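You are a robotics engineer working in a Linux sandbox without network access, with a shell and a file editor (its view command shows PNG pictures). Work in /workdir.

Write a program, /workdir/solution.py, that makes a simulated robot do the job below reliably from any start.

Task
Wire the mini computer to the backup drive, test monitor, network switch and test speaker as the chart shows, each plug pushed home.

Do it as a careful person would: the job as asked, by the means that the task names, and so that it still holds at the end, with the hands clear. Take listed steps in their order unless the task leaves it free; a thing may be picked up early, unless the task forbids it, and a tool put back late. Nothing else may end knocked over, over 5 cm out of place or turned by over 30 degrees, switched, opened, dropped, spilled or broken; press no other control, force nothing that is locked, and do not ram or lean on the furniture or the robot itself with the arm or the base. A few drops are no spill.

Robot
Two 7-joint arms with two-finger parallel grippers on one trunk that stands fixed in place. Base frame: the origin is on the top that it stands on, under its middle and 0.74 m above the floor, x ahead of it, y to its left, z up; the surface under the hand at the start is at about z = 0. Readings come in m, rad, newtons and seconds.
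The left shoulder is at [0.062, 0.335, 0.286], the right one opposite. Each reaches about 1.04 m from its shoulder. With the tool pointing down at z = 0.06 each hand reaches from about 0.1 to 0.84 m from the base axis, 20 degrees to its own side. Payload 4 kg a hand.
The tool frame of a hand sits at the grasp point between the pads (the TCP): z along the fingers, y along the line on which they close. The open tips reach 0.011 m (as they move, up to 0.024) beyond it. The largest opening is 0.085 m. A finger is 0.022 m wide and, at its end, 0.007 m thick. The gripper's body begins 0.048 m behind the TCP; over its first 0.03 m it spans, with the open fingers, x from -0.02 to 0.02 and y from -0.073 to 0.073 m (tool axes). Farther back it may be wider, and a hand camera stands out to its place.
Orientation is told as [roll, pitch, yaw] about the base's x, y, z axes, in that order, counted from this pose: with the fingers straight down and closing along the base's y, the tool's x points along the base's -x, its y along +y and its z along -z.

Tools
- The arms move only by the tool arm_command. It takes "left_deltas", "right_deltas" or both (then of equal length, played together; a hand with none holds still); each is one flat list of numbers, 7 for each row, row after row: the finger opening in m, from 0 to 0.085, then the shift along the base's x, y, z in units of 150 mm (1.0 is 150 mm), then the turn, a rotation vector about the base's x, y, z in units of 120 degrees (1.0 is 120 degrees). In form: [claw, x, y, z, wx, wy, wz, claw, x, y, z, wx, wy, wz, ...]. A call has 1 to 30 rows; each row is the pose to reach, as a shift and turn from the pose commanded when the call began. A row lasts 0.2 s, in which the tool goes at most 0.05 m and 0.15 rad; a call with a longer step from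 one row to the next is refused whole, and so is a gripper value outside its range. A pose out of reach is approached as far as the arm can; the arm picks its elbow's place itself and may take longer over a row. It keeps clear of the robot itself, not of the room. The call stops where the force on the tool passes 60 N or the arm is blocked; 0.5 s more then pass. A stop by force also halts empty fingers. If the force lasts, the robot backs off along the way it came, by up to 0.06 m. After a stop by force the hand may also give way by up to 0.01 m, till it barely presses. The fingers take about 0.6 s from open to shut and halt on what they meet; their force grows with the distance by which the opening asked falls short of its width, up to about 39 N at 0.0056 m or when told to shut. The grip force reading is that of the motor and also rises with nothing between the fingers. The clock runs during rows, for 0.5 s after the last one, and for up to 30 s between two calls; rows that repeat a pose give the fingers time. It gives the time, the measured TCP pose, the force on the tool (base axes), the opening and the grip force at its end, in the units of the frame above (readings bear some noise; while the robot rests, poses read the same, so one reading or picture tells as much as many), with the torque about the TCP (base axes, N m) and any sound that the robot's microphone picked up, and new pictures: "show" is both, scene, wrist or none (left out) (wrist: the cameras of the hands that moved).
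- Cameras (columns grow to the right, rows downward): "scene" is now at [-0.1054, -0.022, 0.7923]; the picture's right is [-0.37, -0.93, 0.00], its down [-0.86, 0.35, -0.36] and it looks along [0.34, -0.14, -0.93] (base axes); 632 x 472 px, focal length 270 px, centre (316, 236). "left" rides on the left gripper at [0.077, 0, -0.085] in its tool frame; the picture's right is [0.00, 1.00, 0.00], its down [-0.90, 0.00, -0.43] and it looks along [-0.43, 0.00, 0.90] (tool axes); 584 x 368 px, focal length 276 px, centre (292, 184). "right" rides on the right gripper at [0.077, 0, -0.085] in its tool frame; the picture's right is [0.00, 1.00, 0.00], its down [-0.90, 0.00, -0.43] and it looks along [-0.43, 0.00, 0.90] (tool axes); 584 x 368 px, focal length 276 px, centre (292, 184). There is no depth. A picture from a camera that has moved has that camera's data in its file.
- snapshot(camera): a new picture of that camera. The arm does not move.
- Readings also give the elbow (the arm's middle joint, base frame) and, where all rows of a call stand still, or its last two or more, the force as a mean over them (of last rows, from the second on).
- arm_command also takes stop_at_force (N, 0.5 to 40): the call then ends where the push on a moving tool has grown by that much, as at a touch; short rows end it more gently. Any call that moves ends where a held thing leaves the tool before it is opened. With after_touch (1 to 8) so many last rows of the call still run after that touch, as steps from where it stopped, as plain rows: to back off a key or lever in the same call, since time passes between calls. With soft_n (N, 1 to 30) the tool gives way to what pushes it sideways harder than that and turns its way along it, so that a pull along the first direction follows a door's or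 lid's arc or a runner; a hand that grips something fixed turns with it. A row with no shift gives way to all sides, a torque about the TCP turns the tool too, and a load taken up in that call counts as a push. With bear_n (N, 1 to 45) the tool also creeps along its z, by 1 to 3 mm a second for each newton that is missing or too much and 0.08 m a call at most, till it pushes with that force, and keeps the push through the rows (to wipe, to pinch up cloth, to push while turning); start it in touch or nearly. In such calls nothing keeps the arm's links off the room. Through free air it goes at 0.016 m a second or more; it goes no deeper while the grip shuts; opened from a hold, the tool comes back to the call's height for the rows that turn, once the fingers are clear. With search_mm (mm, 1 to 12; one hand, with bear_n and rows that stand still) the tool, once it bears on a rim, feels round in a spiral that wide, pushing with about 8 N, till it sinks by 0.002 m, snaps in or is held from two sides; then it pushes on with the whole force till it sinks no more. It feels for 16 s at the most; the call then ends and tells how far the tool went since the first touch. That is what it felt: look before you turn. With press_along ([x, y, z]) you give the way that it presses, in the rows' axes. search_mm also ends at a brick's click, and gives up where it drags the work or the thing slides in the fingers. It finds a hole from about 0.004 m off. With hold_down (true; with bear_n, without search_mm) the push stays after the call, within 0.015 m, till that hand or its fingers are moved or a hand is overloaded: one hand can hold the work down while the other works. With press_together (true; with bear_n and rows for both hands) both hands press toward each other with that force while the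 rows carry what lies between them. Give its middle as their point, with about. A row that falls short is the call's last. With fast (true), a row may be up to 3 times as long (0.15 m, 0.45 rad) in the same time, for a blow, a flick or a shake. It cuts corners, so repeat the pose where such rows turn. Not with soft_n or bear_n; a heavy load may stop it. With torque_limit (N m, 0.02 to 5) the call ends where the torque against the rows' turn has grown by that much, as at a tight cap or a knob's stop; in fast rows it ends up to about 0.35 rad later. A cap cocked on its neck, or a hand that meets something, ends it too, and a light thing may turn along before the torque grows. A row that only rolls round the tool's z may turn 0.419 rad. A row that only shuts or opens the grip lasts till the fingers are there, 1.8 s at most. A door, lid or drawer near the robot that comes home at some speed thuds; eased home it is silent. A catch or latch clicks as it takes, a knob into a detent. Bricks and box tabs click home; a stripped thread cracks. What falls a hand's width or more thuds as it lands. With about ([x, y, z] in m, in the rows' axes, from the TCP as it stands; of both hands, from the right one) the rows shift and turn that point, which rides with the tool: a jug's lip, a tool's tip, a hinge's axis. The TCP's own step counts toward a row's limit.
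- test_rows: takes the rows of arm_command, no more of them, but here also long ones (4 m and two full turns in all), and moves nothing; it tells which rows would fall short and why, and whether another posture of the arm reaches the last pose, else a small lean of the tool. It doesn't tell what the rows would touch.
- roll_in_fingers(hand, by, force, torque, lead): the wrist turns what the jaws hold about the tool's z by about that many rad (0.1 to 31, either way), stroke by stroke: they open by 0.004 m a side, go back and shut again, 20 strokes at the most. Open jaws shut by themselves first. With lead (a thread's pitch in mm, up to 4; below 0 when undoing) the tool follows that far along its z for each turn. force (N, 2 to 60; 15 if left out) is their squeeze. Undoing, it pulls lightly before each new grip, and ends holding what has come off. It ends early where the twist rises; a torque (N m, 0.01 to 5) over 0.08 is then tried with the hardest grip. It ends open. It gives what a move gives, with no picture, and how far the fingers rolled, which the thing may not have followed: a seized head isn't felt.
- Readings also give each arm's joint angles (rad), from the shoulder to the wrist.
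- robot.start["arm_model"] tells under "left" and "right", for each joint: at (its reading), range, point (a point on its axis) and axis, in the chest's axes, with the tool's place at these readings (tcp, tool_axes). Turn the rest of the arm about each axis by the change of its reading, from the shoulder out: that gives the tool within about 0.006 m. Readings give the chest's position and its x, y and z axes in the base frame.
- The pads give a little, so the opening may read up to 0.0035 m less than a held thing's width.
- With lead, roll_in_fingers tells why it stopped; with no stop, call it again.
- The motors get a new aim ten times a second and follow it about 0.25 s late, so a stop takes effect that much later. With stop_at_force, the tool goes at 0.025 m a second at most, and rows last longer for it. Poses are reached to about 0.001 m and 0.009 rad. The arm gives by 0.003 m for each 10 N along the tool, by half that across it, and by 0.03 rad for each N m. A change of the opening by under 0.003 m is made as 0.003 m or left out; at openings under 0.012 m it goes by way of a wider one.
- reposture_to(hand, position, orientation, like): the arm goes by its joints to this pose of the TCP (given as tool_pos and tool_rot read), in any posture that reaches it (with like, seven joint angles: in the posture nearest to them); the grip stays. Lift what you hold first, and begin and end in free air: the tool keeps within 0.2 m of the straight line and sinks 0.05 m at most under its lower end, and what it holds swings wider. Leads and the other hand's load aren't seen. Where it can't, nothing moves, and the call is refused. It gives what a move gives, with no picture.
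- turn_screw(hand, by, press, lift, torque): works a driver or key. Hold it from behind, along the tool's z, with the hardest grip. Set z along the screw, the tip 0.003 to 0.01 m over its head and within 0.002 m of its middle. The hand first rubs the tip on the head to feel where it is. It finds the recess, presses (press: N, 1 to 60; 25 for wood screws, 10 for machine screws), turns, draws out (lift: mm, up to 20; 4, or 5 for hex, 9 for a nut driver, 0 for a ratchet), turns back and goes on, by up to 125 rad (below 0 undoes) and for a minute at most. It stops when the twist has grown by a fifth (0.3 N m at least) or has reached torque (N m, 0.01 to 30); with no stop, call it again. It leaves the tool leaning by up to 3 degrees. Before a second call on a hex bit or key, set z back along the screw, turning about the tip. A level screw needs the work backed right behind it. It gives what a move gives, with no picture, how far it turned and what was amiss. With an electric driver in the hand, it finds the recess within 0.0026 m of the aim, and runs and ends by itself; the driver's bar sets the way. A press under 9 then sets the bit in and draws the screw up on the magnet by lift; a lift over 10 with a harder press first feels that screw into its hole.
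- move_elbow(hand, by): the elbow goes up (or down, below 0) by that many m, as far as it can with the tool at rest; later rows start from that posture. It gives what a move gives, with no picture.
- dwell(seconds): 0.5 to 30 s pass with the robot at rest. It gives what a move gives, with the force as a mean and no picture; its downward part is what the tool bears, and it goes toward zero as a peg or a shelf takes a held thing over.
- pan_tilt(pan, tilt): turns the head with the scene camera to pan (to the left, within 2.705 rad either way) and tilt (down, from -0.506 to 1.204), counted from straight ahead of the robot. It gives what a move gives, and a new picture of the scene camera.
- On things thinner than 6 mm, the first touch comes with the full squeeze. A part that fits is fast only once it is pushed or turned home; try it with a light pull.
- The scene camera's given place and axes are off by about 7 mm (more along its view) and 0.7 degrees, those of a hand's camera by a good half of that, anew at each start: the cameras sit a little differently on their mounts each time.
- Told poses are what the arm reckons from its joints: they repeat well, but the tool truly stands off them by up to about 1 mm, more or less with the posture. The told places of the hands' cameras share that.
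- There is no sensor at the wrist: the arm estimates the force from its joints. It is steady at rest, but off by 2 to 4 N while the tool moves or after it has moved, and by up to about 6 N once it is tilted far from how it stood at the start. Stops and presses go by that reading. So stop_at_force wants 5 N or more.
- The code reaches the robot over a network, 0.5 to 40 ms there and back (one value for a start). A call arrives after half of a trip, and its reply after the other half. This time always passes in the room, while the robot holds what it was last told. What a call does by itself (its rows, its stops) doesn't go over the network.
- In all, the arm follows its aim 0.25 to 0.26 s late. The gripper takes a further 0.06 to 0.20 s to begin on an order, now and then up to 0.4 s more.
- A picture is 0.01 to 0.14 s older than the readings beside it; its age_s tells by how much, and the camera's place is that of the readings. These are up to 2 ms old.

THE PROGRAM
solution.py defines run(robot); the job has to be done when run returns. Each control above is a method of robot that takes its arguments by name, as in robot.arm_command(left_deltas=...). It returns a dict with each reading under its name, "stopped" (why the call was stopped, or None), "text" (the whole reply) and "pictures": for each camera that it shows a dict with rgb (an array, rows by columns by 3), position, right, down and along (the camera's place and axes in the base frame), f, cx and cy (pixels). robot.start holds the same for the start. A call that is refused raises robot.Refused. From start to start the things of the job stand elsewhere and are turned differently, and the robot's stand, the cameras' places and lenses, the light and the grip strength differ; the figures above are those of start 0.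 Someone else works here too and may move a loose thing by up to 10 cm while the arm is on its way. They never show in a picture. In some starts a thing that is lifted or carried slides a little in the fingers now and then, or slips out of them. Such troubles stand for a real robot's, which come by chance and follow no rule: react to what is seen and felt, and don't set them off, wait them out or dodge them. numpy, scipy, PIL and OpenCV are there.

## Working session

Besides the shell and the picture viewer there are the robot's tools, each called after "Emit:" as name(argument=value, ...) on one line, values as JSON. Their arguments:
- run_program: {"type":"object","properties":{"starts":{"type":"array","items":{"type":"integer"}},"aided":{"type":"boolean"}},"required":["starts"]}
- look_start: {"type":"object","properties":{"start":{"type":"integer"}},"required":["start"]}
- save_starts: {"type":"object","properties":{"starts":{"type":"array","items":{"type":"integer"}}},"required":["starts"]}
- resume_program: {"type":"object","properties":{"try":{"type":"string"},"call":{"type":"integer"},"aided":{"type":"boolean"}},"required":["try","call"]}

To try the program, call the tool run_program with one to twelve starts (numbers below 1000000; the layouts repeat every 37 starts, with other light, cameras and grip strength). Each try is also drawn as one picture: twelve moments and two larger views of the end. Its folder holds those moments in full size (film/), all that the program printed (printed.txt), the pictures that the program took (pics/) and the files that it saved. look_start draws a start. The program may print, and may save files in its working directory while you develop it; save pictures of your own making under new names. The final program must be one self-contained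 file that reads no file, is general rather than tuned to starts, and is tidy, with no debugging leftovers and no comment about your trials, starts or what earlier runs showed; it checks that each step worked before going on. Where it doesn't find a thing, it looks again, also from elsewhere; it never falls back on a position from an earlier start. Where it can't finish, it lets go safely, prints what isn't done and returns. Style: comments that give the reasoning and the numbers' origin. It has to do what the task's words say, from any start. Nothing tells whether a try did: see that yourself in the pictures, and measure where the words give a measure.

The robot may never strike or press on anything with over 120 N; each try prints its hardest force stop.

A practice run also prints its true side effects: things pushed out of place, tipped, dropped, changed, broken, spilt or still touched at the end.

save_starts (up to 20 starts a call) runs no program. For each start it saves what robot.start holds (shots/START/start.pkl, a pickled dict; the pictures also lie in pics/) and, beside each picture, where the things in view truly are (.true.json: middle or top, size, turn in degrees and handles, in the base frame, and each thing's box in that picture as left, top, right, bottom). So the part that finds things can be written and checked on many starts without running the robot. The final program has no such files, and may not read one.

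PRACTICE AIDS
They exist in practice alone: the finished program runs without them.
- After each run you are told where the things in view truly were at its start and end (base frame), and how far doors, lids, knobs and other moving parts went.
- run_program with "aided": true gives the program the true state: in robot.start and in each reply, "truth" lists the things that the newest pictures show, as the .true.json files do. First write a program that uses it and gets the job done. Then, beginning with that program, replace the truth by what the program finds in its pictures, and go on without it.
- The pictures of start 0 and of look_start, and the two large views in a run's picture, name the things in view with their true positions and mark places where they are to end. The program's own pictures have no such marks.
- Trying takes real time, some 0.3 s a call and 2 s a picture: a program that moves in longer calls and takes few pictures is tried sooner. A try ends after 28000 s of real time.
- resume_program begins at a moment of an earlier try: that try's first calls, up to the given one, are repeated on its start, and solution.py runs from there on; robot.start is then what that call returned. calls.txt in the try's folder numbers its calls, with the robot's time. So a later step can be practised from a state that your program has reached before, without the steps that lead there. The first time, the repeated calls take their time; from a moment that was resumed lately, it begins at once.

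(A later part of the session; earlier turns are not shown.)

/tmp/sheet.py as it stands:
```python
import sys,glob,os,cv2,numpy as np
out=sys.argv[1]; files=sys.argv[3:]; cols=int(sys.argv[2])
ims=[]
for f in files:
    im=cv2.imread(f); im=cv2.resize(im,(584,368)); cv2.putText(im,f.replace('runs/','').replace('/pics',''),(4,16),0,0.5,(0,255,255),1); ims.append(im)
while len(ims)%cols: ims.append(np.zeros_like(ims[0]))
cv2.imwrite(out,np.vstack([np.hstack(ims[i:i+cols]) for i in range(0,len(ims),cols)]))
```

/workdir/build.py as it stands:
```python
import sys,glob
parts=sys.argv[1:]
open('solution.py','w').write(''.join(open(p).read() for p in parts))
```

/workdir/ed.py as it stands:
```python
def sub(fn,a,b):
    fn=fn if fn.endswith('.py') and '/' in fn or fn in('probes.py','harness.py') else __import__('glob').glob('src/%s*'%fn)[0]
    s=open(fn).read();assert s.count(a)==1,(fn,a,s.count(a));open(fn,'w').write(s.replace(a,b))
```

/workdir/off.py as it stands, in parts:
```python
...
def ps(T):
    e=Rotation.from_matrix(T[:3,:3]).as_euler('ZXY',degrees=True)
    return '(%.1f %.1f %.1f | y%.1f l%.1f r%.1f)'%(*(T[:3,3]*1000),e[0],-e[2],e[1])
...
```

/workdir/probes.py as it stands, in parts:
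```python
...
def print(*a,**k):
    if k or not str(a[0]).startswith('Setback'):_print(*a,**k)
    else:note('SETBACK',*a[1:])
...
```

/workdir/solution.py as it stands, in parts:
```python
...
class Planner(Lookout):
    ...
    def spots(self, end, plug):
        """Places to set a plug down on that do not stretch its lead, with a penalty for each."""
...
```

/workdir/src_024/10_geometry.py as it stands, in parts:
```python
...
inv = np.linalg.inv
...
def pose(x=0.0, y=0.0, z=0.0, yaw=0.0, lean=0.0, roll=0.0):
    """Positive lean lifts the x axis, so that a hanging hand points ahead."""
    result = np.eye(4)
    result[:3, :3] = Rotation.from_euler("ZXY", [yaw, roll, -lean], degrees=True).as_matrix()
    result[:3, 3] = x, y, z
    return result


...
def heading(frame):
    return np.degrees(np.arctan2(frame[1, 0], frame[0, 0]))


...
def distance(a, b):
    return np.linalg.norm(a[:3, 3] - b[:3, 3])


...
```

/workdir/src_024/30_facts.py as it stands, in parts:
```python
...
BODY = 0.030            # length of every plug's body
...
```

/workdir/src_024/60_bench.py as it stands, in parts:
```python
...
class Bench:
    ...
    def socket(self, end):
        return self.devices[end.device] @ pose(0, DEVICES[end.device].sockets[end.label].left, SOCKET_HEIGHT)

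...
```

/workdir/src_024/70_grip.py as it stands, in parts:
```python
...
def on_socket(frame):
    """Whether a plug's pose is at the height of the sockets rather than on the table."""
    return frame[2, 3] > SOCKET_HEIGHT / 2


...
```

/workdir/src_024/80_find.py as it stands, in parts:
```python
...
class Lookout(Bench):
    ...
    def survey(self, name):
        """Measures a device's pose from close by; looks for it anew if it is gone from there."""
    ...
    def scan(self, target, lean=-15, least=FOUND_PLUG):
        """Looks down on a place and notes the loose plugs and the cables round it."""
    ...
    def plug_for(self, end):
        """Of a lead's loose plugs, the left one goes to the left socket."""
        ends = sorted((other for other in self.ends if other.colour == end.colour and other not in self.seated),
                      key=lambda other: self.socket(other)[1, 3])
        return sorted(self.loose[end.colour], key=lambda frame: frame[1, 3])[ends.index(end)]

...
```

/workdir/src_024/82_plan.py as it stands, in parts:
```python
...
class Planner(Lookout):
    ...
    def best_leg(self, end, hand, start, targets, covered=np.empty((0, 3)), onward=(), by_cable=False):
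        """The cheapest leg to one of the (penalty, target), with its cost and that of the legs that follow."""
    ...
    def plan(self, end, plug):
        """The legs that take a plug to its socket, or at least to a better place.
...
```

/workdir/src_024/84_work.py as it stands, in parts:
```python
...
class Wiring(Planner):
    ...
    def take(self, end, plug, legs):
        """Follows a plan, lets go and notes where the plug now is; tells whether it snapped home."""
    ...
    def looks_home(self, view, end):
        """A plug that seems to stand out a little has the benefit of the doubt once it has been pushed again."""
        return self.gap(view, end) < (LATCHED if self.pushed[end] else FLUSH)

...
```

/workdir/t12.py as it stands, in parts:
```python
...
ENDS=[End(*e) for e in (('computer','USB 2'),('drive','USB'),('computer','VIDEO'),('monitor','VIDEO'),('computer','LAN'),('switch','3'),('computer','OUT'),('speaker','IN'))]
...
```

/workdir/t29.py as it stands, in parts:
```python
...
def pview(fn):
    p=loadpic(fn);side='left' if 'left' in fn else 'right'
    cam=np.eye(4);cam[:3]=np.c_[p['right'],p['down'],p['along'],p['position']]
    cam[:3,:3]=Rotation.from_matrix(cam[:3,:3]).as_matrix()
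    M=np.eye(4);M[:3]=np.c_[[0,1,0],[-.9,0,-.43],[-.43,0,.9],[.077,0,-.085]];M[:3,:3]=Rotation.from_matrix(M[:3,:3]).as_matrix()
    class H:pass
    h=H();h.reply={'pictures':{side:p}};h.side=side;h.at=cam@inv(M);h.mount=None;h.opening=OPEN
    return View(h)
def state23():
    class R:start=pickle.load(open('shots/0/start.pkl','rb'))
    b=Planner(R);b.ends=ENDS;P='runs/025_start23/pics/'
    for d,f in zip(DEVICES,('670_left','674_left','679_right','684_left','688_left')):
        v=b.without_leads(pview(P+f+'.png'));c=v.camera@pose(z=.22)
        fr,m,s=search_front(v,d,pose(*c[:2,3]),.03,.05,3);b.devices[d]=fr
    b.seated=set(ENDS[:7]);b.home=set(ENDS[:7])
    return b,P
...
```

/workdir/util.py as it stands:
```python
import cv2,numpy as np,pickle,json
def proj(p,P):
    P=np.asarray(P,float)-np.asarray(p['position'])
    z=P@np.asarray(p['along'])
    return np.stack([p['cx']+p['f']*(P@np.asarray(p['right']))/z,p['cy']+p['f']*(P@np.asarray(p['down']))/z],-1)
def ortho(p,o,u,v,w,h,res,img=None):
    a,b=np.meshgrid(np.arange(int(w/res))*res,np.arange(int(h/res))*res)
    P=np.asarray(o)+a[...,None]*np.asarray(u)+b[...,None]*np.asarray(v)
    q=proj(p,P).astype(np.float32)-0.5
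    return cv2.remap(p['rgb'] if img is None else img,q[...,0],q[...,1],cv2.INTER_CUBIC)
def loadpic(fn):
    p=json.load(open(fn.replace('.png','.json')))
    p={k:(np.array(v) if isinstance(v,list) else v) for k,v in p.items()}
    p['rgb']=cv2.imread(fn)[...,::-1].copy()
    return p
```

```bash
cd /workdir; cp -r src src_026; python3 - <<'E'
from ed import sub
sub('82','''        self.known = {}         # what has been worked out for the plan in the making
''','''        self.left_at = collections.defaultdict(list)    # and the spots where its plug was left for the next try
        self.known = {}         # what has been worked out for the plan in the making
''')
sub('82','''        for hand, other in itertools.permutations(self.hands):
            onward_cost''','''        # Once let go, a plug springs back from a turn, and some way from a shift too. So leaving it
        # helps only a body's length from where it lies, and from where it has been left in vain.
        may_stay = abs(heading(inv(plug) @ spot)) < 25 and all(
            distance(spot, old) > BODY for old in [plug, *self.left_at[end]])
        for hand, other in itertools.permutations(self.hands):
            onward_cost''')
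sub('82','''            # Once let go, a plug springs back from a turn, and some way from a shift too.
            sprung''','''            sprung''')
sub('82','''            elif abs(heading(inv(plug) @ spot)) < 25 and self.best_leg''','''            elif may_stay and self.best_leg''')
sub('84','''        snapped = self.take(end, plug, self.plan(end, plug))
        if snapped or end in self.seated and self.looks_home(self.survey(end.device), end):
            self.home.add(end)
''','''        legs = self.plan(end, plug)
        snapped = self.take(end, plug, legs)
        if end not in self.seated:
            self.left_at[end].append(legs[-1].target)
        elif snapped or self.looks_home(self.survey(end.device), end):
            self.home.add(end)
''')
E
diff -r src_026 src
cat > t30.py <<'E'
from t29 import *
import time
b,P=state23();e=ENDS[7]
so=[((r/20)**2,b.socket(e)@pose(roll=r)) for r in (0,-15,15,-30,30,40)]
for f in ('443','488','488','488','488'):
    v=pview(P+f+'_left.png');b.look_at=lambda *a:v;b.loose['green']=[]
    b.scan(pose(*(v.camera@pose(z=.27))[:2,3]));p=b.plug_for(e);t=time.time()
    legs=b.plan(e,p)
    print(f,ps(p),legs[0].grip.hand.side,[(tuple(l.grip)[2:],ps(l.target)) for l in legs],'%.0fs'%(time.time()-t),flush=True)
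    if not on_socket(legs[-1].target):b.left_at[e].append(legs[-1].target)
print('direct cost (best hand) by plug place and yaw')
for yaw in (0,17):
  for x in (.346,.32,.295,.27,.245):
    print(yaw,x,[round(min(b.best_leg(e,h,pose(x,y,.0055,yaw=yaw),so)[0] for h in b.hands),1) for y in (-.39,-.36,-.33,-.30,-.27)],flush=True)
E
time python3 t30.py
```

```text
diff -r src_026/82_plan.py src/82_plan.py
41a42
>         self.left_at = collections.defaultdict(list)    # and the spots where its plug was left for the next try
177a179,182
>         # Once let go, a plug springs back from a turn, and some way from a shift too. So leaving it
>         # helps only a body's length from where it lies, and from where it has been left in vain.
>         may_stay = abs(heading(inv(plug) @ spot)) < 25 and all(
>             distance(spot, old) > BODY for old in [plug, *self.left_at[end]])
183d187
<             # Once let go, a plug springs back from a turn, and some way from a shift too.
187c191
<             elif abs(heading(inv(plug) @ spot)) < 25 and self.best_leg(end, hand, sprung, sockets)[1]:
---
>             elif may_stay and self.best_leg(end, hand, sprung, sockets)[1]:
diff -r src_026/84_work.py src/84_work.py
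260,261c260,264
<         snapped = self.take(end, plug, self.plan(end, plug))
<         if snapped or end in self.seated and self.looks_home(self.survey(end.device), end):
---
>         legs = self.plan(end, plug)
>         snapped = self.take(end, plug, legs)
>         if end not in self.seated:
>             self.left_at[end].append(legs[-1].target)
>         elif snapped or self.looks_home(self.survey(end.device), end):
443 (355.8 -381.2 5.5 | y0.7 l-0.0 r0.0) right [((0, 0.024, 0.0052, 0.007), '(344.8 -330.3 5.5 | y-0.0 l-0.0 r0.0)')] 16s
488 (345.7 -326.4 5.5 | y17.3 l-0.0 r0.0) right [((0, 0.024, 0.001, 0.007), '(344.8 -290.3 5.5 | y-0.0 l-0.0 r0.0)')] 16s
488 (345.7 -326.4 5.5 | y17.3 l-0.0 r0.0) right [((0, 0.024, 0.001, 0.007), '(319.8 -270.3 5.5 | y-0.0 l-0.0 r0.0)')] 17s
488 (345.7 -326.4 5.5 | y17.3 l-0.0 r0.0) right [((0, 0.024, 0.001, 0.007), '(344.8 -350.3 5.5 | y-0.0 l-0.0 r0.0)')] 17s
488 (345.7 -326.4 5.5 | y17.3 l-0.0 r0.0) right [((0, 0.024, 0.001, 0.007), '(344.8 -350.3 5.5 | y-0.0 l-0.0 r0.0)')] 17s
direct cost (best hand) by plug place and yaw
0 0.346 [inf, np.float64(1.2), np.float64(0.6), np.float64(0.5), np.float64(0.5)]
0 0.32 [inf, np.float64(1.2), np.float64(0.9), np.float64(0.8), np.float64(0.5)]
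0 0.295 [inf, inf, inf, inf, inf]
0 0.27 [inf, inf, inf, inf, inf]
0 0.245 [inf, inf, inf, inf, inf]
17 0.346 [inf, inf, inf, np.float64(0.6), np.float64(0.5)]
17 0.32 [inf, inf, inf, np.float64(0.6), np.float64(0.5)]
17 0.295 [inf, inf, inf, inf, inf]
17 0.27 [inf, inf, inf, inf, inf]
17 0.245 [inf, inf, inf, inf, inf]
real	1m27.640s
user	1m27.682s
sys	0m0.066s
```

```bash
cd /workdir; python3 - <<'E'
from ed import sub
sub('82','''            spots.append((penalty + 4 * trouble + 4 * (distance(spot, plug) < 0.02), spot))
''','''            trouble += sum(distance(spot, old) < 0.02 for old in [plug, *self.left_at[end]])    # no use there
            spots.append((penalty + 4 * trouble, spot))
''')
E
python3 build.py src/[1-8]*.py && python3 -c "import solution" && diff solution_025.py solution.py; awk 'length>120' solution.py | wc -l; ls runs | sed 's/.*start//' | sort -n | uniq | tr '\n' ' '
```

```text
1123a1124
>         self.left_at = collections.defaultdict(list)    # and the spots where its plug was left for the next try
1234c1235,1236
<             spots.append((penalty + 4 * trouble + 4 * (distance(spot, plug) < 0.02), spot))
---
>             trouble += sum(distance(spot, old) < 0.02 for old in [plug, *self.left_at[end]])    # no use there
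>             spots.append((penalty + 4 * trouble, spot))
1259a1262,1265
>         # Once let go, a plug springs back from a turn, and some way from a shift too. So leaving it
>         # helps only a body's length from where it lies, and from where it has been left in vain.
>         may_stay = abs(heading(inv(plug) @ spot)) < 25 and all(
>             distance(spot, old) > BODY for old in [plug, *self.left_at[end]])
1265d1270
<             # Once let go, a plug springs back from a turn, and some way from a shift too.
1269c1274
<             elif abs(heading(inv(plug) @ spot)) < 25 and self.best_leg(end, hand, sprung, sockets)[1]:
---
>             elif may_stay and self.best_leg(end, hand, sprung, sockets)[1]:
1567,1568c1572,1576
<         snapped = self.take(end, plug, self.plan(end, plug))
<         if snapped or end in self.seated and self.looks_home(self.survey(end.device), end):
---
>         legs = self.plan(end, plug)
>         snapped = self.take(end, plug, legs)
>         if end not in self.seated:
>             self.left_at[end].append(legs[-1].target)
>         elif snapped or self.looks_home(self.survey(end.device), end):
0
0 1 2 3 4 5 6 7 8 9 10 11 12 13 14 15 16 17 19 20 21 22 23 24 25 26 27 28 29 30 31 32 33 34 35 36 37 38 40 41 42 44 45 47 48 49 51 53 54 55 
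```

Emit:
run_program(starts=[23])

```text
start 23: the program ran to its end; ended at 1286 s after 558 calls; force stops 0; side effects: none; picture: runs/027_start23/film.png
truly, at the start (base frame, m): white usb lead middle [0.256, 0.158, 0.003]; white plug middle [0.331, 0.103, 0.006], turned -86.0 degrees; white plug middle [0.323, 0.223, 0.006], turned -86.0 degrees; red video lead middle [0.183, 0.17, 0.003]; red plug middle [0.304, 0.023, 0.006], turned -85.0 degrees; red plug middle [0.279, 0.335, 0.006], turned -85.0 degrees; yellow network lead middle [0.206, -0.17, 0.006]; yellow plug middle [0.268, -0.09, 0.007], turned -81.0 degrees; yellow plug middle [0.294, -0.23, 0.007], turned -85.0 degrees; green audio lead middle [0.203, -0.203, 0.004]; green plug middle [0.297, -0.024, 0.006], turned -83.0 degrees; green plug middle [0.326, -0.358, 0.006], turned -84.0 degrees; backup drive middle [0.445, 0.168, 0.055], turned -88.0 degrees; test speaker middle [0.434, -0.347, 0.075], turned -93.0 degrees; network switch middle [0.458, -0.213, 0.031], turned -90.0 degrees; test monitor middle [0.433, 0.336, 0.101], turned -88.0 degrees
truly, at the end (base frame, m): white usb lead middle [0.317, 0.111, 0.031]; white plug middle [0.388, 0.053, 0.036], turned -90.0 degrees; white plug middle [0.388, 0.169, 0.036], turned -90.0 degrees; red video lead middle [0.284, 0.176, 0.014]; red plug middle [0.388, 0.014, 0.036], turned -90.0 degrees; red plug middle [0.388, 0.337, 0.036], turned -90.0 degrees; yellow network lead middle [0.315, -0.162, 0.026]; yellow plug middle [0.39, -0.096, 0.036], turned -91.0 degrees; yellow plug middle [0.39, -0.23, 0.036], turned -91.0 degrees; green audio lead middle [0.291, -0.192, 0.02]; green plug middle [0.391,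 -0.026, 0.036], turned -90.0 degrees; green plug middle [0.391, -0.35, 0.036], turned -90.0 degrees; security module middle [0.232, -0.709, 0.019], turned -90.0 degrees; coin cell middle [0.28, -0.759, 0.014], turned -90.0 degrees; flash module middle [0.28, -0.709, 0.024], turned -90.0 degrees
All plugs are home.
```

```bash
cd /workdir; cmp solution.py runs/027_start23/solution.py && echo "same as tried"; ls runs | tail -3; P=runs/027_start23/pics; python3 /tmp/sheet.py /tmp/s27.png 4 $(ls $P/*.png | awk -F/ '$NF+0>=439'); ls $P/*.png | awk -F/ '$NF+0>=427{print $NF}' | tr '\n' ' '
```

```text
same as tried
026_start35
026_start36
027_start23
428_left.png 432_left.png 439_left.png 443_left.png 449_right.png 462_left.png 466_left.png 472_right.png 484_left.png 489_left.png 494_right.png 506_right.png 510_right.png 514_right.png 520_left.png 524_left.png 528_left.png 532_left.png 536_left.png 542_right.png 554_left.png 559_left.png 563_left.png 570_left.png 573_left.png 594_left.png 598_left.png 603_right.png 608_left.png 613_left.png 
```

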